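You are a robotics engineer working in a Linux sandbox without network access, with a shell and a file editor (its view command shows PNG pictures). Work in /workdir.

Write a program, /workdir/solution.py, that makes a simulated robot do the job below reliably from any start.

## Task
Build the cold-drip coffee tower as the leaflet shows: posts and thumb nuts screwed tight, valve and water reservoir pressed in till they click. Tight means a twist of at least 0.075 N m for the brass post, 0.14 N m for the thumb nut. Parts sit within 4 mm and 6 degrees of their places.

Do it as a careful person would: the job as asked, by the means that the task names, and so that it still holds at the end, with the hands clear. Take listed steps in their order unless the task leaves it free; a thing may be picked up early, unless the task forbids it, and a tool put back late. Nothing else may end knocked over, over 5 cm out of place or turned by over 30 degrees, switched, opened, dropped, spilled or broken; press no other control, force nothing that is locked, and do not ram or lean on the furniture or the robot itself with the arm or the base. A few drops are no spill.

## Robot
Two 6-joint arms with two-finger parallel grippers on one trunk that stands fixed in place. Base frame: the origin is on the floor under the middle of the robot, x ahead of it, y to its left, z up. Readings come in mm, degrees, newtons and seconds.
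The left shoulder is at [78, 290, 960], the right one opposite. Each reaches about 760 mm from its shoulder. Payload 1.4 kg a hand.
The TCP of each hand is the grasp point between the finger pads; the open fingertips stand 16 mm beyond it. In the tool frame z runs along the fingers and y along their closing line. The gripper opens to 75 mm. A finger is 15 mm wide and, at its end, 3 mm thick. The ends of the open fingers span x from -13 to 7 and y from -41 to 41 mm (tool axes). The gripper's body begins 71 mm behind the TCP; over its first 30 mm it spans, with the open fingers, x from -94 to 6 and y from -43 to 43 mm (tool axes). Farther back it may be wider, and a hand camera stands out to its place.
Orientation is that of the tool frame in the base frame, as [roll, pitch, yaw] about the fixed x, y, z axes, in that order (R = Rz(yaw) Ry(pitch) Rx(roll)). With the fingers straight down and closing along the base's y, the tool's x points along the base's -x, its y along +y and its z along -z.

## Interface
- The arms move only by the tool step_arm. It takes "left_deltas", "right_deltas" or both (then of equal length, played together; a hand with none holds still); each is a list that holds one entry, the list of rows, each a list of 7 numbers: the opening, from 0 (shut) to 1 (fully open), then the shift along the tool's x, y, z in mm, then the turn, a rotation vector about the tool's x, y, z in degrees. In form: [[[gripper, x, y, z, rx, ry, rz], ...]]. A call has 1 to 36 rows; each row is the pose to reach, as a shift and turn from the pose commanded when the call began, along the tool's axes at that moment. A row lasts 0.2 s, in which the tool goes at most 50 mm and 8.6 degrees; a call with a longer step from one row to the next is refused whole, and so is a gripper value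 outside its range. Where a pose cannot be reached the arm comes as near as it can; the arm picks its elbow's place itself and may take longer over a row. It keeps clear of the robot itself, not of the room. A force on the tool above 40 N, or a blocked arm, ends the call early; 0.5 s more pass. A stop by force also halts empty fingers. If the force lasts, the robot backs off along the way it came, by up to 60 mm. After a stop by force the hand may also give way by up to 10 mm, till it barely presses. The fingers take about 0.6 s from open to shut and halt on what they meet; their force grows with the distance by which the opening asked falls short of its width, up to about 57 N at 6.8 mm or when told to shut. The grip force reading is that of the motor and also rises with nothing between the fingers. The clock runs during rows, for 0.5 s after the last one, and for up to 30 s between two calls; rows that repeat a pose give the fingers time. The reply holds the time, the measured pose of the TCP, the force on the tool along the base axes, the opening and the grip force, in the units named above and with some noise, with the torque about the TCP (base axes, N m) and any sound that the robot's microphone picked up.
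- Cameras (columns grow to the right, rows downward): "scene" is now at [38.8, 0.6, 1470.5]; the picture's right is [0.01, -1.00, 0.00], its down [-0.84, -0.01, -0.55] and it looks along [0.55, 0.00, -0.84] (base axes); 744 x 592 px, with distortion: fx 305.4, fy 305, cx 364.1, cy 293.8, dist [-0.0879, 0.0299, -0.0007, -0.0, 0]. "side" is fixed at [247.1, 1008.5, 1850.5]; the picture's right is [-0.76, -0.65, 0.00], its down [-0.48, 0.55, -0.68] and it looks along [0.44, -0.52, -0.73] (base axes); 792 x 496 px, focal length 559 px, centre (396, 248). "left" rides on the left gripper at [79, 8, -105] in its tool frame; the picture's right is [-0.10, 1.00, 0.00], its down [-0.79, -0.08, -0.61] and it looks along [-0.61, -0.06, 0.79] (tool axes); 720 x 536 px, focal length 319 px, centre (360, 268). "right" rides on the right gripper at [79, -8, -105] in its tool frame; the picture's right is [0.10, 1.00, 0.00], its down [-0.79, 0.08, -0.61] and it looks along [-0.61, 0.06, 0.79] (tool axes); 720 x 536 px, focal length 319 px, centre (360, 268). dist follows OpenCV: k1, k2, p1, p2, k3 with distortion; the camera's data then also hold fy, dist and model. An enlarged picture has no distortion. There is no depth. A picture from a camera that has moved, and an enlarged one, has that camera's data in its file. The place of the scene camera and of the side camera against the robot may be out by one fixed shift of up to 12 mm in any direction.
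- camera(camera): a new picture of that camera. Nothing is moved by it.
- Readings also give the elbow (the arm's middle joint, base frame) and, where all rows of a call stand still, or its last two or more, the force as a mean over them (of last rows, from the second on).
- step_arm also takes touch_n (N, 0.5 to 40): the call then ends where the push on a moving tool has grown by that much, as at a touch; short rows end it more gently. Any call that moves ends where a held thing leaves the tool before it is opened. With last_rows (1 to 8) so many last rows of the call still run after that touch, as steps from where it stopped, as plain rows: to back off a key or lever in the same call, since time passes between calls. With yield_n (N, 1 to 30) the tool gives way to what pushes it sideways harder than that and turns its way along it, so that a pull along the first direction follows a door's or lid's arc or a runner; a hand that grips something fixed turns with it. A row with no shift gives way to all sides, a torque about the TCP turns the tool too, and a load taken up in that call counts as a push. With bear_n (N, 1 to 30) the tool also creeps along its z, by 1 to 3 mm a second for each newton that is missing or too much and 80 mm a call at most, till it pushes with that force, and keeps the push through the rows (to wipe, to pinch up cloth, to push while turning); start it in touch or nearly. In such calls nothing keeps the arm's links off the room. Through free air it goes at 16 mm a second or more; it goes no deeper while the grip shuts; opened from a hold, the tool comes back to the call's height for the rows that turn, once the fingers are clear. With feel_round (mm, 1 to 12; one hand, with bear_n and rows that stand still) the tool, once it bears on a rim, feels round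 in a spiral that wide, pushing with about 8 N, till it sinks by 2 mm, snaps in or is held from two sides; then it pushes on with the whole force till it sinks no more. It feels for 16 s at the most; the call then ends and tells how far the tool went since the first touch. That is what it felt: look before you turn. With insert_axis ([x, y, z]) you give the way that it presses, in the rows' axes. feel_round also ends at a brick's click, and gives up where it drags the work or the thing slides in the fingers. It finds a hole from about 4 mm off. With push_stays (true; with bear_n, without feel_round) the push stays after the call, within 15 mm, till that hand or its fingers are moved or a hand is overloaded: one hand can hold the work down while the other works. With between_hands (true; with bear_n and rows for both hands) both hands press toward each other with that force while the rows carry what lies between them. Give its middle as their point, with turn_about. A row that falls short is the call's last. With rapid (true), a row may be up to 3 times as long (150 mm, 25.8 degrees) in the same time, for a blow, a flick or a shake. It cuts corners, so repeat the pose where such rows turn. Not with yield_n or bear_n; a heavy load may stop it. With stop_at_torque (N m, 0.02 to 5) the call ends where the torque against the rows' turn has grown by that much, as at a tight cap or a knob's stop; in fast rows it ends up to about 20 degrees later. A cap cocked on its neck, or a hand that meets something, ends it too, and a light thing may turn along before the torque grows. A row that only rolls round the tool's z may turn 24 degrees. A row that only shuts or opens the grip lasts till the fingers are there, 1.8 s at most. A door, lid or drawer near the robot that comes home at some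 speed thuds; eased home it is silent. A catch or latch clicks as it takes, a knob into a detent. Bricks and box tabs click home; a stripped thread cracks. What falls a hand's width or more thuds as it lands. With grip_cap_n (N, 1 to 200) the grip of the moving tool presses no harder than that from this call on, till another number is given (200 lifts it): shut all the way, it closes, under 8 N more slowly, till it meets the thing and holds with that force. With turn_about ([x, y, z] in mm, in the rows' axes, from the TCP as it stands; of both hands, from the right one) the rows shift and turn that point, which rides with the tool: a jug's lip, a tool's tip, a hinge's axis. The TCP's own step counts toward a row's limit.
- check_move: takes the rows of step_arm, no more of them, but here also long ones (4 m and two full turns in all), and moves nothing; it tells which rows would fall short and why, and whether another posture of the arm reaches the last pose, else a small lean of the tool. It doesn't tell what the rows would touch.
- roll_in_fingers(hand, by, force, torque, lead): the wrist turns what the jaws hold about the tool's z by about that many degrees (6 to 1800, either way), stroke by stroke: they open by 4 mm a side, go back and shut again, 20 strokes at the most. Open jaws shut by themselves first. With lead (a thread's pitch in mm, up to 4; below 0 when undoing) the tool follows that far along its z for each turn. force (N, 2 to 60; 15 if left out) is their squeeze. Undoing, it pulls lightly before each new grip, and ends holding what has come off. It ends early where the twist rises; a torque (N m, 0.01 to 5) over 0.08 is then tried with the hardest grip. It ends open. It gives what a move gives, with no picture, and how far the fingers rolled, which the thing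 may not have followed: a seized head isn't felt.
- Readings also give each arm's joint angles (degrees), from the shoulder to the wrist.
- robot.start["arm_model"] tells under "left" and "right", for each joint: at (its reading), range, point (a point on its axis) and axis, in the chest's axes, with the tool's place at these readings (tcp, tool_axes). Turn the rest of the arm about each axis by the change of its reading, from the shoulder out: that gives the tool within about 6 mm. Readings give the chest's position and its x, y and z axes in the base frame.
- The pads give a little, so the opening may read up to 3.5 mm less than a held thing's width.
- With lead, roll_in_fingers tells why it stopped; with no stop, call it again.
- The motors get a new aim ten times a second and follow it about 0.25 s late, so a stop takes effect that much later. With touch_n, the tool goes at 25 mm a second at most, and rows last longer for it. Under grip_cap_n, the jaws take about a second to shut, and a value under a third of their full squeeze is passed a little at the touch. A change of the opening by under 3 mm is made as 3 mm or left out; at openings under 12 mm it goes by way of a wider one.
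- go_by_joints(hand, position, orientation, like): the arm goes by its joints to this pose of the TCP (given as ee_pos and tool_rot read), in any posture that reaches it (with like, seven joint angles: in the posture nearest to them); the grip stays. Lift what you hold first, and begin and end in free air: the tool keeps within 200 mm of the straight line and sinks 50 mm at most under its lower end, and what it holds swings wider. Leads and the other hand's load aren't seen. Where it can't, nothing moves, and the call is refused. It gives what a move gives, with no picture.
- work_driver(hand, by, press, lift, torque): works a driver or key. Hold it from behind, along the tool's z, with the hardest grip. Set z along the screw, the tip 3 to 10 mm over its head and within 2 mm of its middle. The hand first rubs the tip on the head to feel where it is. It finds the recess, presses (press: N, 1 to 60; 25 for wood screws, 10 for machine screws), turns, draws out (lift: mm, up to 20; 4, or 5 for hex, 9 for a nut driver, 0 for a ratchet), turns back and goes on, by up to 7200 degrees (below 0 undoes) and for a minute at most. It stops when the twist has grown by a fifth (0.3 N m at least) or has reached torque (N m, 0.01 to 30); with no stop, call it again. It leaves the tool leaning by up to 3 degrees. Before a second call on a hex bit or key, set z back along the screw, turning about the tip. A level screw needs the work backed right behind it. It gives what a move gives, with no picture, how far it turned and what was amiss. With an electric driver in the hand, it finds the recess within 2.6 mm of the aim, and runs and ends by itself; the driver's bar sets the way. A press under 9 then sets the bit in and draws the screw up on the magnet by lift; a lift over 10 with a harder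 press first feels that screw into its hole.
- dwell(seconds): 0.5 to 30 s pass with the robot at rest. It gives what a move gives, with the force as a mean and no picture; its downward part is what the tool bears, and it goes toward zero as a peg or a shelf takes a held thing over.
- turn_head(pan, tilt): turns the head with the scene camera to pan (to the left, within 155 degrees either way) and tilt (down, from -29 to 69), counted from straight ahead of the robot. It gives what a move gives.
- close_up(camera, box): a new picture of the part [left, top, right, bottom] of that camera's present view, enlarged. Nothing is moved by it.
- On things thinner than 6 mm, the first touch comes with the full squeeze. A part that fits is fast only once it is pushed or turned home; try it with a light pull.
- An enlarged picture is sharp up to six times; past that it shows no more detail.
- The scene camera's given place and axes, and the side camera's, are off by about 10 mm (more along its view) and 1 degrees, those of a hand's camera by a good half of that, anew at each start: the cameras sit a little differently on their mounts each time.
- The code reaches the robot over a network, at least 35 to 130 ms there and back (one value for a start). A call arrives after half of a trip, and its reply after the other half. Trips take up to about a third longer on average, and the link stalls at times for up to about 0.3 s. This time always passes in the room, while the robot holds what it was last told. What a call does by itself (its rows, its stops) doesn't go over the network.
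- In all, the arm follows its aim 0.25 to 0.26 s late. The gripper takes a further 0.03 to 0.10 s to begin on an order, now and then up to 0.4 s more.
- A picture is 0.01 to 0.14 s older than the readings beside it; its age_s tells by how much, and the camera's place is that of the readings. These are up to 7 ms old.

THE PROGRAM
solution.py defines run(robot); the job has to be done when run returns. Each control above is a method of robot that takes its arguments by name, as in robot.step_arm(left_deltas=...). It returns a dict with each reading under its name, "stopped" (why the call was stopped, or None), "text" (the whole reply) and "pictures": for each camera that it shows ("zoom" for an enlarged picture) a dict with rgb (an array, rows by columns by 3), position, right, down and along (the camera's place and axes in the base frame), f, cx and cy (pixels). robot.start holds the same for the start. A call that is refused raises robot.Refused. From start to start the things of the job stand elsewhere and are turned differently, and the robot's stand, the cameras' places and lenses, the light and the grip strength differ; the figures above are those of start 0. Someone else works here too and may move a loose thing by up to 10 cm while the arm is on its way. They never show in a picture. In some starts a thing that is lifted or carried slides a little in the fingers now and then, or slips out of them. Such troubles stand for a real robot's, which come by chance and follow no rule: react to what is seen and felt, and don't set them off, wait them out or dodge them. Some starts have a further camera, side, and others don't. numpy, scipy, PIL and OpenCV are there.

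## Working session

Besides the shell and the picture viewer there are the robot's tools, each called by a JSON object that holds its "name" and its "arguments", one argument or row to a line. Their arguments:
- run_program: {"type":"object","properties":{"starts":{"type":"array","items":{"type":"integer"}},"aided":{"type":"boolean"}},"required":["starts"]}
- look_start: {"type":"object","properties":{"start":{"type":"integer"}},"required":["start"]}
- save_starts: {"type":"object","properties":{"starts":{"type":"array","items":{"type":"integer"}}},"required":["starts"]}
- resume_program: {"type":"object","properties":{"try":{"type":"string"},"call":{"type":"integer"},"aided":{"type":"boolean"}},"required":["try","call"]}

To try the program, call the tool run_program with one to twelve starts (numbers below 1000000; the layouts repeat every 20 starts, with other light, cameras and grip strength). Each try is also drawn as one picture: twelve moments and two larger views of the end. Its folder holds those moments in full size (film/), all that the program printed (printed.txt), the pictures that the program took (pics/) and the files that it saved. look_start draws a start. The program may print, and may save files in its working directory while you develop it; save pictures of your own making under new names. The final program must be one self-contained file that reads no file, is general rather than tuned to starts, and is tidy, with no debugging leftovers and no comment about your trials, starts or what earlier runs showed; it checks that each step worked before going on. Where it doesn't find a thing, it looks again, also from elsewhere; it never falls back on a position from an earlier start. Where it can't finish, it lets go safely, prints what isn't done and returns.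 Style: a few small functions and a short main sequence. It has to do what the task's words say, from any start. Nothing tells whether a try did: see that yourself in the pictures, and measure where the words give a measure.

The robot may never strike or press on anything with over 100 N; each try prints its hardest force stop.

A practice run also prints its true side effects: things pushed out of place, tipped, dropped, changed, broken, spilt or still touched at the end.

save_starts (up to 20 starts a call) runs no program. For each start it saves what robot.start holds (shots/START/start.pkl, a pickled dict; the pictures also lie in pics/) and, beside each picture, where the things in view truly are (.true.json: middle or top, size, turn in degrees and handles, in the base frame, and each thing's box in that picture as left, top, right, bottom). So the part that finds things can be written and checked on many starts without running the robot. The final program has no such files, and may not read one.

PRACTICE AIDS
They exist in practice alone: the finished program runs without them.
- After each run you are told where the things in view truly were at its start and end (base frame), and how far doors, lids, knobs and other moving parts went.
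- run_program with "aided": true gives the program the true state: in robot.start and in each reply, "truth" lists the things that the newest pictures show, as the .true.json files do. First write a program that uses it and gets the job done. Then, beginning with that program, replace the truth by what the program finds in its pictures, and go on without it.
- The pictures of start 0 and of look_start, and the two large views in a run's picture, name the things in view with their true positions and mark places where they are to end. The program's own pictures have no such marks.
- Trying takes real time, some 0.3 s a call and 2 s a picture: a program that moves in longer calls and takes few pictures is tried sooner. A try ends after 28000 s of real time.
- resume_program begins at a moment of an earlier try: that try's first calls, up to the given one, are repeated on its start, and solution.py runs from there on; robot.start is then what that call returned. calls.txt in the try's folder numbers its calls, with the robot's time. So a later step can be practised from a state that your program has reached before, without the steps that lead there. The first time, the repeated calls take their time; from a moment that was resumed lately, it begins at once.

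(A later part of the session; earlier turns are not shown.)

{"name": "run_program", "arguments": {
  "starts": [122,124,129,130,133,136,137,139],
  "aided": true
}}

```text
start 122: the program ran to its end; ended at 1492 s after 546 calls; force stops 0; side effects: none; picture: runs/039_start122/film.png
truly, at the start (base frame, mm): drip tower base middle [567.0, 45.0, 755.0], turned -98.0 degrees; wide-holed shelf middle [446.0, 66.0, 746.0], turned -97.0 degrees; narrow-holed shelf middle [296.0, 58.0, 746.0], turned 80.0 degrees; coffee flask middle [466.0, 217.0, 777.0], turned -178.0 degrees; amber brewing chamber middle [484.0, 344.0, 773.0], turned 90.0 degrees; steel filter middle [397.0, -104.0, 759.0], turned 132.0 degrees; drip spreader middle [612.0, 222.0, 749.0], turned -13.0 degrees; reservoir cover middle [399.0, 333.0, 754.0], turned 178.0 degrees; brass post middle [548.0, -242.0, 876.0], turned -98.0 degrees; thumb nut middle [475.0, -221.0, 776.0], turned -98.0 degrees; brass post middle [538.0, -306.0, 876.0], turned -98.0 degrees; thumb nut middle [466.0, -286.0, 776.0], turned -98.0 degrees; drip valve middle [361.0, 12.0, 756.0], turned -9.0 degrees; water reservoir middle [347.0, 122.0, 768.0], turned 163.0 degrees; menu stand middle [428.0, 640.0, 1006.0], turned -106.0 degrees; parts block middle [516.0, -217.0, 757.0], turned -98.0 degrees
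truly, at the end (base frame, mm): drip tower base middle [567.0, 45.0, 755.0], turned -98.0 degrees; wide-holed shelf middle [446.0, 66.0, 746.0], turned -97.0 degrees; narrow-holed shelf middle [296.0, 58.0, 746.0], turned 80.0 degrees; coffee flask middle [466.0, 217.0, 777.0], turned -178.0 degrees; amber brewing chamber middle [484.0, 344.0, 773.0], turned 90.0 degrees; steel filter middle [397.0, -104.0, 759.0], turned 132.0 degrees; drip spreader middle [612.0, 222.0, 749.0], turned -13.0 degrees; reservoir cover middle [399.0, 333.0, 754.0], turned 178.0 degrees; brass post middle [577.0, 119.0, 872.0], turned -58.0 degrees; thumb nut middle [475.0, -221.0, 776.0], turned -98.0 degrees; brass post middle [592.0, -10.0, 870.0], turned -75.0 degrees; thumb nut middle [465.0, -285.0, 776.0], turned -98.0 degrees; drip valve middle [361.0, 12.0, 756.0], turned -9.0 degrees; water reservoir middle [347.0, 122.0, 768.0], turned 163.0 degrees; menu stand middle [428.0, 640.0, 1006.0], turned -106.0 degrees
pos@159:13 Stopping, as the post could not be mounted. Not done: post, flask, wide shelf, chamber, filter, spreader, narrow shelf, nut, nut, valve, reservoir, cover.

start 124: the program ran to its end; ended at 2169 s after 1285 calls; force stops 0; side effects: none; picture: runs/039_start124/film.png
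truly, at the start (base frame, mm): drip tower base middle [570.0, -165.0, 755.0], turned -103.0 degrees; wide-holed shelf middle [430.0, -150.0, 746.0], turned -108.0 degrees; narrow-holed shelf middle [293.0, -80.0, 746.0], turned 80.0 degrees; coffee flask middle [445.0, 20.0, 777.0], turned 83.0 degrees; amber brewing chamber middle [419.0, 141.0, 773.0], turned -158.0 degrees; steel filter middle [420.0, -287.0, 759.0], turned 75.0 degrees; drip spreader middle [675.0, 149.0, 749.0], turned 135.0 degrees; reservoir cover middle [581.0, 10.0, 754.0], turned 43.0 degrees; brass post middle [529.0, -449.0, 876.0], turned -104.0 degrees; thumb nut middle [459.0, -421.0, 776.0], turned -104.0 degrees; brass post middle [513.0, -512.0, 876.0], turned -104.0 degrees; thumb nut middle [443.0, -484.0, 776.0], turned -104.0 degrees; drip valve middle [479.0, -339.0, 766.0], turned -104.0 degrees; water reservoir middle [541.0, -359.0, 792.0], turned -104.0 degrees; menu stand middle [505.0, 441.0, 1006.0], turned -111.0 degrees; parts block middle [500.0, -421.0, 757.0], turned -104.0 degrees
truly, at the end (base frame, mm): drip tower base middle [570.0, -165.0, 755.0], turned -103.0 degrees; wide-holed shelf middle [570.0, -165.0, 856.0], turned -104.0 degrees; narrow-holed shelf middle [570.0, -166.0, 971.0], turned 77.0 degrees; coffee flask middle [571.0, -164.0, 797.0], turned 34.0 degrees; amber brewing chamber middle [572.0, -165.0, 879.0], turned 173.0 degrees; steel filter middle [571.0, -164.0, 885.0], turned 85.0 degrees; drip spreader middle [571.0, -165.0, 915.0], turned 57.0 degrees; reservoir cover middle [570.0, -166.0, 1081.0], turned 33.0 degrees; brass post middle [587.0, -92.0, 872.0], turned -62.0 degrees; thumb nut middle [587.0, -92.0, 989.0], turned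 -81.0 degrees; brass post middle [553.0, -238.0, 872.0], turned -73.0 degrees; thumb nut middle [553.0, -238.0, 989.0], turned -107.0 degrees; drip valve middle [570.0, -166.0, 979.0], turned -106.0 degrees; water reservoir middle [570.0, -166.0, 1031.0], turned -89.0 degrees
truly, parts that move: till key seven slides from 0 (shut) to 4 (open) mm: -0 at the start, -0 to -0 on the way, -0 at the end
pos@50:1 fla@305:2 spr@590:2 val@1010:1 The tower is built.

start 129: the program ran to its end; ended at 2166 s after 1195 calls; force stops 0; side effects: none; picture: runs/039_start129/film.png
truly, at the start (base frame, mm): drip tower base middle [619.0, -89.0, 755.0], turned -93.0 degrees; wide-holed shelf middle [504.0, -72.0, 746.0], turned -89.0 degrees; narrow-holed shelf middle [417.0, -65.0, 746.0], turned -94.0 degrees; coffee flask middle [441.0, 114.0, 777.0], turned -158.0 degrees; amber brewing chamber middle [531.0, 219.0, 773.0], turned 77.0 degrees; steel filter middle [473.0, -241.0, 759.0], turned -154.0 degrees; drip spreader middle [667.0, 90.0, 749.0], turned -176.0 degrees; reservoir cover middle [544.0, 109.0, 754.0], turned 130.0 degrees; brass post middle [630.0, -344.0, 876.0], turned -87.0 degrees; thumb nut middle [555.0, -338.0, 776.0], turned -87.0 degrees; brass post middle [634.0, -409.0, 876.0], turned -87.0 degrees; thumb nut middle [558.0, -403.0, 776.0], turned -87.0 degrees; drip valve middle [550.0, -253.0, 766.0], turned -87.0 degrees; water reservoir middle [346.0, -238.0, 769.0], turned -105.0 degrees; menu stand middle [426.0, 497.0, 1006.0], turned -100.0 degrees
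truly, at the end (base frame, mm): drip tower base middle [615.0, -91.0, 755.0], turned -95.0 degrees; wide-holed shelf middle [615.0, -90.0, 856.0], turned -95.0 degrees; narrow-holed shelf middle [616.0, -91.0, 971.0], turned -95.0 degrees; coffee flask middle [617.0, -91.0, 797.0], turned 162.0 degrees; amber brewing chamber middle [615.0, -92.0, 879.0], turned 44.0 degrees; steel filter middle [614.0, -93.0, 885.0], turned -157.0 degrees; drip spreader middle [616.0, -92.0, 915.0], turned 165.0 degrees; reservoir cover middle [616.0, -90.0, 1081.0], turned -11.0 degrees; brass post middle [622.0, -16.0, 872.0], turned -48.0 degrees; thumb nut middle [622.0, -16.0, 989.0], turned -96.0 degrees; brass post middle [609.0, -166.0, 872.0], turned 128.0 degrees; thumb nut middle [609.0, -165.0, 989.0], turned -97.0 degrees; drip valve middle [616.0, -91.0, 979.0], turned -86.0 degrees; water reservoir middle [616.0, -91.0, 1031.0], turned -175.0 degrees; menu stand middle [426.0, 497.0, 1006.0], turned -100.0 degrees
truly, parts that move: till key seven slides from 0 (shut) to 4 (open) mm: -0 at the start, -0 to -0 on the way, -0 at the end
pos@173:3 spr@616:2 nut@782:1 The tower is built.

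start 130: the program ran to its end; ended at 2270 s after 1287 calls; force stops 0; side effects: none; picture: runs/039_start130/film.png
truly, at the start (base frame, mm): drip tower base middle [640.0, -126.0, 755.0], turned -103.0 degrees; wide-holed shelf middle [502.0, -95.0, 746.0], turned -87.0 degrees; narrow-holed shelf middle [391.0, -98.0, 746.0], turned 80.0 degrees; coffee flask middle [698.0, 103.0, 777.0], turned -93.0 degrees; amber brewing chamber middle [576.0, 163.0, 773.0], turned 67.0 degrees; steel filter middle [431.0, -290.0, 759.0], turned -96.0 degrees; drip spreader middle [485.0, 62.0, 749.0], turned 157.0 degrees; reservoir cover middle [408.0, 124.0, 754.0], turned 0.0 degrees; brass post middle [573.0, -420.0, 876.0], turned -92.0 degrees; thumb nut middle [499.0, -407.0, 776.0], turned -92.0 degrees; brass post middle [571.0, -485.0, 876.0], turned -92.0 degrees; thumb nut middle [496.0, -472.0, 776.0], turned -92.0 degrees; drip valve middle [362.0, -293.0, 756.0], turned 31.0 degrees; water reservoir middle [513.0, -235.0, 769.0], turned -99.0 degrees; menu stand middle [507.0, 449.0, 1006.0], turned -108.0 degrees; parts block middle [539.0, -398.0, 757.0], turned -92.0 degrees
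truly, at the end (base frame, mm): drip tower base middle [642.0, -125.0, 755.0], turned -104.0 degrees; wide-holed shelf middle [642.0, -124.0, 856.0], turned -104.0 degrees; narrow-holed shelf middle [642.0, -124.0, 971.0], turned 76.0 degrees; coffee flask middle [642.0, -123.0, 797.0], turned -156.0 degrees; amber brewing chamber middle [643.0, -124.0, 879.0], turned 47.0 degrees; steel filter middle [643.0, -125.0, 885.0], turned -76.0 degrees; drip spreader middle [644.0, -124.0, 915.0], turned 135.0 degrees; reservoir cover middle [641.0, -124.0, 1081.0], turned -24.0 degrees; brass post middle [660.0, -52.0, 872.0], turned -53.0 degrees; thumb nut middle [660.0, -52.0, 989.0], turned -130.0 degrees; brass post middle [624.0, -198.0, 872.0], turned -66.0 degrees; thumb nut middle [624.0, -198.0, 989.0], turned -99.0 degrees; drip valve middle [642.0, -124.0, 979.0], turned -146.0 degrees; water reservoir middle [642.0, -124.0, 1031.0], turned -175.0 degrees
truly, parts that move: till espresso key slides from 0 (shut) to 4 (open) mm: -0 at the start, -0 to -0 on the way, -0 at the end
fla@329:1 wid@399:1 spr@675:1 val@1052:2 cov@1224:1 The tower is built.

start 133: the program ran to its end; ended at 2079 s after 1190 calls; force stops 0; side effects: none; picture: runs/039_start133/film.png
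truly, at the start (base frame, mm): drip tower base middle [662.0, -70.0, 755.0], turned -94.0 degrees; wide-holed shelf middle [549.0, -65.0, 746.0], turned -94.0 degrees; narrow-holed shelf middle [436.0, -28.0, 746.0], turned 83.0 degrees; coffee flask middle [494.0, 214.0, 777.0], turned 16.0 degrees; amber brewing chamber middle [542.0, 93.0, 773.0], turned -98.0 degrees; steel filter middle [441.0, -201.0, 759.0], turned 112.0 degrees; drip spreader middle [450.0, 109.0, 749.0], turned 80.0 degrees; reservoir cover middle [589.0, 177.0, 754.0], turned -71.0 degrees; brass post middle [604.0, -310.0, 876.0], turned -89.0 degrees; thumb nut middle [529.0, -301.0, 776.0], turned -89.0 degrees; brass post middle [605.0, -375.0, 876.0], turned -89.0 degrees; thumb nut middle [530.0, -366.0, 776.0], turned -89.0 degrees; drip valve middle [366.0, -211.0, 756.0], turned -77.0 degrees; water reservoir middle [593.0, -220.0, 792.0], turned -89.0 degrees; menu stand middle [468.0, 520.0, 1006.0], turned -102.0 degrees; parts block middle [569.0, -290.0, 757.0], turned -89.0 degrees
truly, at the end (base frame, mm): drip tower base middle [662.0, -70.0, 755.0], turned -94.0 degrees; wide-holed shelf middle [662.0, -69.0, 856.0], turned -94.0 degrees; narrow-holed shelf middle [663.0, -69.0, 971.0], turned 86.0 degrees; coffee flask middle [662.0, -70.0, 797.0], turned -11.0 degrees; amber brewing chamber middle [661.0, -70.0, 879.0], turned -115.0 degrees; steel filter middle [661.0, -70.0, 885.0], turned 124.0 degrees; drip spreader middle [662.0, -69.0, 915.0], turned 81.0 degrees; reservoir cover middle [663.0, -69.0, 1081.0], turned -131.0 degrees; brass post middle [667.0, 5.0, 872.0], turned -61.0 degrees; thumb nut middle [667.0, 5.0, 989.0], turned -132.0 degrees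; brass post middle [657.0, -145.0, 872.0], turned -68.0 degrees; thumb nut middle [657.0, -144.0, 989.0], turned -87.0 degrees; drip valve middle [663.0, -69.0, 979.0], turned 21.0 degrees; water reservoir middle [663.0, -69.0, 1031.0], turned -70.0 degrees; menu stand middle [468.0, 520.0, 1006.0], turned -102.0 degrees
truly, parts that move: till key seven slides from 0 (shut) to 4 (open) mm: -0 at the start, -0 to -0 on the way, -0 at the end
fil@541:1 val@967:2 cov@1118:1 The tower is built.

start 136: the program ran to its end; ended at 2092 s after 1203 calls; force stops 0; side effects: none; picture: runs/039_start136/film.png
truly, at the start (base frame, mm): drip tower base middle [607.0, 26.0, 755.0], turned -102.0 degrees; wide-holed shelf middle [500.0, 77.0, 746.0], turned -107.0 degrees; narrow-holed shelf middle [381.0, 74.0, 746.0], turned -102.0 degrees; coffee flask middle [440.0, 329.0, 777.0], turned 120.0 degrees; amber brewing chamber middle [412.0, 211.0, 773.0], turned -17.0 degrees; steel filter middle [360.0, -125.0, 759.0], turned -22.0 degrees; drip spreader middle [577.0, 216.0, 749.0], turned 4.0 degrees; reservoir cover middle [595.0, 313.0, 754.0], turned 80.0 degrees; brass post middle [540.0, -236.0, 876.0], turned -95.0 degrees; thumb nut middle [466.0, -219.0, 776.0], turned -95.0 degrees; brass post middle [534.0, -301.0, 876.0], turned -95.0 degrees; thumb nut middle [460.0, -284.0, 776.0], turned -95.0 degrees; drip valve middle [360.0, -48.0, 756.0], turned 116.0 degrees; water reservoir middle [321.0, 108.0, 769.0], turned 158.0 degrees; parts block middle [507.0, -213.0, 757.0], turned -95.0 degrees
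truly, at the end (base frame, mm): drip tower base middle [607.0, 26.0, 755.0], turned -103.0 degrees; wide-holed shelf middle [607.0, 26.0, 856.0], turned -103.0 degrees; narrow-holed shelf middle [607.0, 25.0, 971.0], turned -103.0 degrees; coffee flask middle [608.0, 25.0, 797.0], turned 91.0 degrees; amber brewing chamber middle [607.0, 28.0, 879.0], turned -27.0 degrees; steel filter middle [607.0, 28.0, 885.0], turned -5.0 degrees; drip spreader middle [607.0, 27.0, 915.0], turned -17.0 degrees; reservoir cover middle [608.0, 25.0, 1081.0], turned 12.0 degrees; brass post middle [623.0, 99.0, 872.0], turned -63.0 degrees; thumb nut middle [623.0, 99.0, 989.0], turned -85.0 degrees; brass post middle [591.0, -48.0, 872.0], turned -66.0 degrees; thumb nut middle [591.0, -48.0, 989.0], turned -122.0 degrees; drip valve middle [607.0, 25.0, 979.0], turned -150.0 degrees; water reservoir middle [607.0, 25.0, 1031.0], turned -171.0 degrees
wid@382:1 spr@581:1 nar@634:1 res@1045:1 The tower is built.

start 137: the program ran to its end; ended at 1894 s after 1113 calls; force stops 0; side effects: none; picture: runs/039_start137/film.png
truly, at the start (base frame, mm): drip tower base middle [566.0, -63.0, 755.0], turned -89.0 degrees; wide-holed shelf middle [436.0, -68.0, 746.0], turned -105.0 degrees; narrow-holed shelf middle [321.0, -43.0, 746.0], turned -100.0 degrees; coffee flask middle [330.0, 135.0, 777.0], turned 80.0 degrees; amber brewing chamber middle [333.0, 222.0, 773.0], turned -168.0 degrees; steel filter middle [397.0, -199.0, 759.0], turned 178.0 degrees; drip spreader middle [532.0, 141.0, 749.0], turned -20.0 degrees; reservoir cover middle [441.0, 130.0, 754.0], turned -113.0 degrees; brass post middle [543.0, -319.0, 876.0], turned -92.0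 degrees; thumb nut middle [468.0, -306.0, 776.0], turned -92.0 degrees; brass post middle [540.0, -384.0, 876.0], turned -92.0 degrees; thumb nut middle [465.0, -371.0, 776.0], turned -92.0 degrees; drip valve middle [595.0, -225.0, 756.0], turned -97.0 degrees; water reservoir middle [311.0, -244.0, 769.0], turned -176.0 degrees; parts block middle [509.0, -298.0, 757.0], turned -92.0 degrees; menu stand middle [361.0, 517.0, 1006.0], turned -100.0 degrees
truly, at the end (base frame, mm): drip tower base middle [566.0, -63.0, 755.0], turned -89.0 degrees; wide-holed shelf middle [566.0, -62.0, 856.0], turned -89.0 degrees; narrow-holed shelf middle [566.0, -62.0, 971.0], turned -88.0 degrees; coffee flask middle [567.0, -62.0, 797.0], turned 41.0 degrees; amber brewing chamber middle [567.0, -62.0, 879.0], turned 154.0 degrees; steel filter middle [567.0, -64.0, 885.0], turned 179.0 degrees; drip spreader middle [568.0, -62.0, 915.0], turned -19.0 degrees; reservoir cover middle [567.0, -63.0, 1081.0], turned -134.0 degrees; brass post middle [564.0, 12.0, 872.0], turned -62.0 degrees; thumb nut middle [564.0, 12.0, 989.0], turned -92.0 degrees; brass post middle [568.0, -138.0, 872.0], turned -62.0 degrees; thumb nut middle [568.0, -137.0, 989.0], turned -87.0 degrees; drip valve middle [566.0, -62.0, 979.0], turned -135.0 degrees; water reservoir middle [566.0, -62.0, 1031.0], turned -158.0 degrees; menu stand middle [361.0, 517.0, 1006.0], turned -100.0 degrees
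truly, parts that move: till key seven slides from 0 (shut) to 4 (open) mm: -0 at the start, -0 to -0 on the way, -0 at the end
cha@400:1 spr@495:1 nut@775:1 val@920:1 The tower is built.

start 139: the program ran to its end; ended at 2210 s after 1264 calls; force stops 0; side effects: none; picture: runs/039_start139/film.png
truly, at the start (base frame, mm): drip tower base middle [596.0, 32.0, 755.0], turned -99.0 degrees; wide-holed shelf middle [492.0, 54.0, 746.0], turned -103.0 degrees; narrow-holed shelf middle [364.0, 97.0, 746.0], turned -106.0 degrees; coffee flask middle [414.0, 284.0, 777.0], turned 38.0 degrees; amber brewing chamber middle [429.0, 409.0, 773.0], turned 58.0 degrees; steel filter middle [344.0, -96.0, 759.0], turned 33.0 degrees; drip spreader middle [582.0, 249.0, 749.0], turned -124.0 degrees; reservoir cover middle [659.0, 176.0, 754.0], turned -42.0 degrees; brass post middle [562.0, -228.0, 876.0], turned -101.0 degrees; thumb nut middle [491.0, -204.0, 776.0], turned -101.0 degrees; brass post middle [549.0, -292.0, 876.0], turned -101.0 degrees; thumb nut middle [478.0, -267.0, 776.0], turned -101.0 degrees; drip valve middle [422.0, -125.0, 756.0], turned 75.0 degrees; water reservoir middle [410.0, 38.0, 768.0], turned -51.0 degrees; parts block middle [532.0, -202.0, 757.0], turned -101.0 degrees
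truly, at the end (base frame, mm): drip tower base middle [597.0, 31.0, 755.0], turned -99.0 degrees; wide-holed shelf middle [597.0, 31.0, 856.0], turned -99.0 degrees; narrow-holed shelf middle [597.0, 32.0, 971.0], turned -99.0 degrees; coffee flask middle [597.0, 32.0, 797.0], turned 67.0 degrees; amber brewing chamber middle [597.0, 33.0, 879.0], turned -23.0 degrees; steel filter middle [597.0, 34.0, 885.0], turned 53.0 degrees; drip spreader middle [598.0, 33.0, 915.0], turned -143.0 degrees; reservoir cover middle [596.0, 32.0, 1081.0], turned -52.0 degrees; brass post middle [608.0, 105.0, 872.0], turned 91.0 degrees; thumb nut middle [608.0, 105.0, 989.0], turned -86.0 degrees; brass post middle [585.0, -43.0, 872.0], turned -81.0 degrees; thumb nut middle [585.0, -43.0, 989.0], turned -109.0 degrees; drip valve middle [597.0, 32.0, 979.0], turned -131.0 degrees; water reservoir middle [597.0, 32.0, 1031.0], turned -113.0 degrees
pos@49:2 fla@332:3 fil@649:1 cov@1179:1 The tower is built.
```

```bash
cd /workdir; ls runs | tail -20; ls runs/039_start122 | head -50; wc -l dev/src/*.py
```

```text
038_start101
038_start102
038_start104
038_start106
038_start107
038_start109
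038_start110
038_start113
038_start116
038_start117
038_start118
038_start119
039_start122
039_start124
039_start129
039_start130
039_start133
039_start136
039_start137
039_start139
calls.txt
case220.pkl
case232.pkl
case248.pkl
case260.pkl
case277.pkl
case289.pkl
case304.pkl
case316.pkl
case323.pkl
case335.pkl
case351.pkl
case363.pkl
case370.pkl
case382.pkl
case395.pkl
case407.pkl
case421.pkl
case433.pkl
case446.pkl
case458.pkl
case471.pkl
case483.pkl
case496.pkl
case508.pkl
case524.pkl
case536.pkl
film
film.png
log.pkl
moves.txt
odd.txt
pics
printed.txt
solution.py
step0.pkl
step1.pkl
v0021l0.jpg
v0023l0.jpg
v0025l0.jpg
v0027l0.jpg
v0029l0.jpg
v0031l0.jpg
v0038r0.jpg
v0040r0.jpg
v0042r0.jpg
v0044r0.jpg
v0046r0.jpg
v0048r0.jpg
v0056s0.jpg
   181 dev/src/10_geometry.py
   220 dev/src/20_solids.py
    81 dev/src/25_parts.py
   208 dev/src/30_vision.py
   231 dev/src/40_arm.py
   196 dev/src/45_cell.py
   170 dev/src/50_grips.py
   244 dev/src/60_survey.py
   373 dev/src/70_handling.py
   183 dev/src/80_fastening.py
    83 dev/src/90_main.py
  2170 total
```

```bash
cd /workdir; cat runs/039_start122/printed.txt | head -80; grep -n -E "TROUBLE|FIND|STEP" runs/039_start122/moves.txt | head -80
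```

```text
pos@159:13 Stopping, as the post could not be mounted. Not done: post, flask, wide shelf, chamber, filter, spreader, narrow shelf, nut, nut, valve, reservoir, cover.
33:49 ## STEP 0 post
137:159 ## STEP 1 post
176:209 ## TROUBLE the right arm was stopped: stopped in row 6 (right hand): the held thing left the tool; the commanded pose is now the measured one ['glide', 'follow', 'send', 'send', 'step', 'step']
178:211 ## TROUBLE the post has slipped out of the fingers ['do_step', 'do_step', 'stand_back', 'still_holds', 'step', 'step']
182:220 ## FIND post 1 0.58 53s False true [([577.0, 119.0, 872.0], 0), ([592.0, -10.0, 870.0], 21)]
189:232 ## FIND post 3 0.54 475s [371. 423. 852.] 0 true [([577.0, 119.0, 872.0], 0), ([592.0, -10.0, 870.0], 21)]
199:240 ## TROUBLE the left hand did not get its grip ['do_step', 'mount', 'set_in', 'fetch', 'pick', 'grasp']
202:248 ## FIND post 1 0.66 70s False true [([577.0, 119.0, 872.0], 0), ([592.0, -10.0, 870.0], 21)]
209:260 ## FIND post 3 0.45 446s [382. 416. 852.] 0 true [([577.0, 119.0, 872.0], 0), ([592.0, -10.0, 870.0], 21)]
219:268 ## TROUBLE the left hand did not get its grip ['do_step', 'mount', 'set_in', 'fetch', 'pick', 'grasp']
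223:277 ## FIND post 1 0.66 58s False true [([577.0, 119.0, 872.0], 0), ([592.0, -10.0, 870.0], 21)]
230:289 ## FIND post 3 0.56 448s [311. 405. 855.] 172 true [([577.0, 119.0, 872.0], 0), ([592.0, -10.0, 870.0], 21)]
237:295 ## TROUBLE the post is not where it was expected ['do_step', 'mount', 'set_in', 'fetch', 'pick', 'sight']
241:304 ## FIND post 1 0.66 63s False true [([577.0, 119.0, 872.0], 0), ([592.0, -10.0, 870.0], 21)]
248:316 ## FIND post 3 0.29 433s False true [([577.0, 119.0, 872.0], 0), ([592.0, -10.0, 870.0], 21)]
249:316 ## TROUBLE the post is nowhere to be seen ['run', 'run', 'run', 'do_step', 'do_step', 'choose']
251:323 ## FIND post 1 0.66 50s False true [([577.0, 119.0, 872.0], 0), ([592.0, -10.0, 870.0], 21)]
258:335 ## FIND post 3 0.57 434s [366. 417. 852.] 0 true [([577.0, 119.0, 872.0], 0), ([592.0, -10.0, 870.0], 21)]
267:342 ## TROUBLE the left hand did not get its grip ['do_step', 'mount', 'set_in', 'fetch', 'pick', 'grasp']
271:351 ## FIND post 1 0.66 56s False true [([577.0, 119.0, 872.0], 0), ([592.0, -10.0, 870.0], 21)]
278:363 ## FIND post 3 0.34 392s False true [([577.0, 119.0, 872.0], 0), ([592.0, -10.0, 870.0], 21)]
279:363 ## TROUBLE the post is nowhere to be seen ['run', 'run', 'run', 'do_step', 'do_step', 'choose']
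281:370 ## FIND post 1 0.71 55s False true [([577.0, 119.0, 872.0], 0), ([592.0, -10.0, 870.0], 21)]
288:382 ## FIND post 3 0.46 426s [329. 425. 829.] 24 true [([577.0, 119.0, 872.0], 0), ([592.0, -10.0, 870.0], 21)]
294:387 ## TROUBLE the post is not where it was expected ['do_step', 'mount', 'set_in', 'fetch', 'pick', 'sight']
297:395 ## FIND post 1 0.70 54s False true [([577.0, 119.0, 872.0], 0), ([592.0, -10.0, 870.0], 21)]
304:407 ## FIND post 3 0.45 409s [555. -34. 876.] 0 true [([577.0, 119.0, 872.0], 0), ([592.0, -10.0, 870.0], 21)]
310:413 ## TROUBLE the post is not where it was expected ['do_step', 'do_step', 'mount', 'check_seat', 'check_seat', 'sight']
313:421 ## FIND post 1 0.66 53s False true [([577.0, 119.0, 872.0], 0), ([592.0, -10.0, 870.0], 21)]
320:433 ## FIND post 3 0.48 405s [369. 421. 852.] 0 true [([577.0, 119.0, 872.0], 0), ([592.0, -10.0, 870.0], 21)]
326:438 ## TROUBLE the post has been moved ['do_step', 'do_step', 'mount', 'set_in', 'fetch', 'pick']
329:446 ## FIND post 1 0.56 56s False true [([577.0, 119.0, 872.0], 0), ([592.0, -10.0, 870.0], 21)]
336:458 ## FIND post 3 0.38 397s [422. 388. 852.] 0 true [([577.0, 119.0, 872.0], 0), ([592.0, -10.0, 870.0], 21)]
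342:463 ## TROUBLE the post is not where it was expected ['do_step', 'mount', 'set_in', 'fetch', 'pick', 'sight']
345:471 ## FIND post 1 0.56 53s False true [([577.0, 119.0, 872.0], 0), ([592.0, -10.0, 870.0], 21)]
352:483 ## FIND post 3 0.42 437s [317. 408. 848.] 165 true [([577.0, 119.0, 872.0], 0), ([592.0, -10.0, 870.0], 21)]
358:488 ## TROUBLE the post is not where it was expected ['do_step', 'mount', 'set_in', 'fetch', 'pick', 'sight']
361:496 ## FIND post 1 0.70 66s False true [([577.0, 119.0, 872.0], 0), ([592.0, -10.0, 870.0], 21)]
368:508 ## FIND post 3 0.51 453s [367. 418. 852.] 0 true [([577.0, 119.0, 872.0], 0), ([592.0, -10.0, 870.0], 21)]
377:515 ## TROUBLE the left hand did not get its grip ['do_step', 'mount', 'set_in', 'fetch', 'pick', 'grasp']
381:524 ## FIND post 1 0.56 57s False true [([577.0, 119.0, 872.0], 0), ([592.0, -10.0, 870.0], 21)]
388:536 ## FIND post 3 0.38 417s [336. 435. 815.] 148 true [([577.0, 119.0, 872.0], 0), ([592.0, -10.0, 870.0], 21)]
398:545 ## TROUBLE the left hand did not get its grip ['do_step', 'mount', 'set_in', 'fetch', 'pick', 'grasp']
399:545 ## TROUBLE the post could not be mounted ['<module>', 'run', 'run', 'run', 'do_step', 'do_step']
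```

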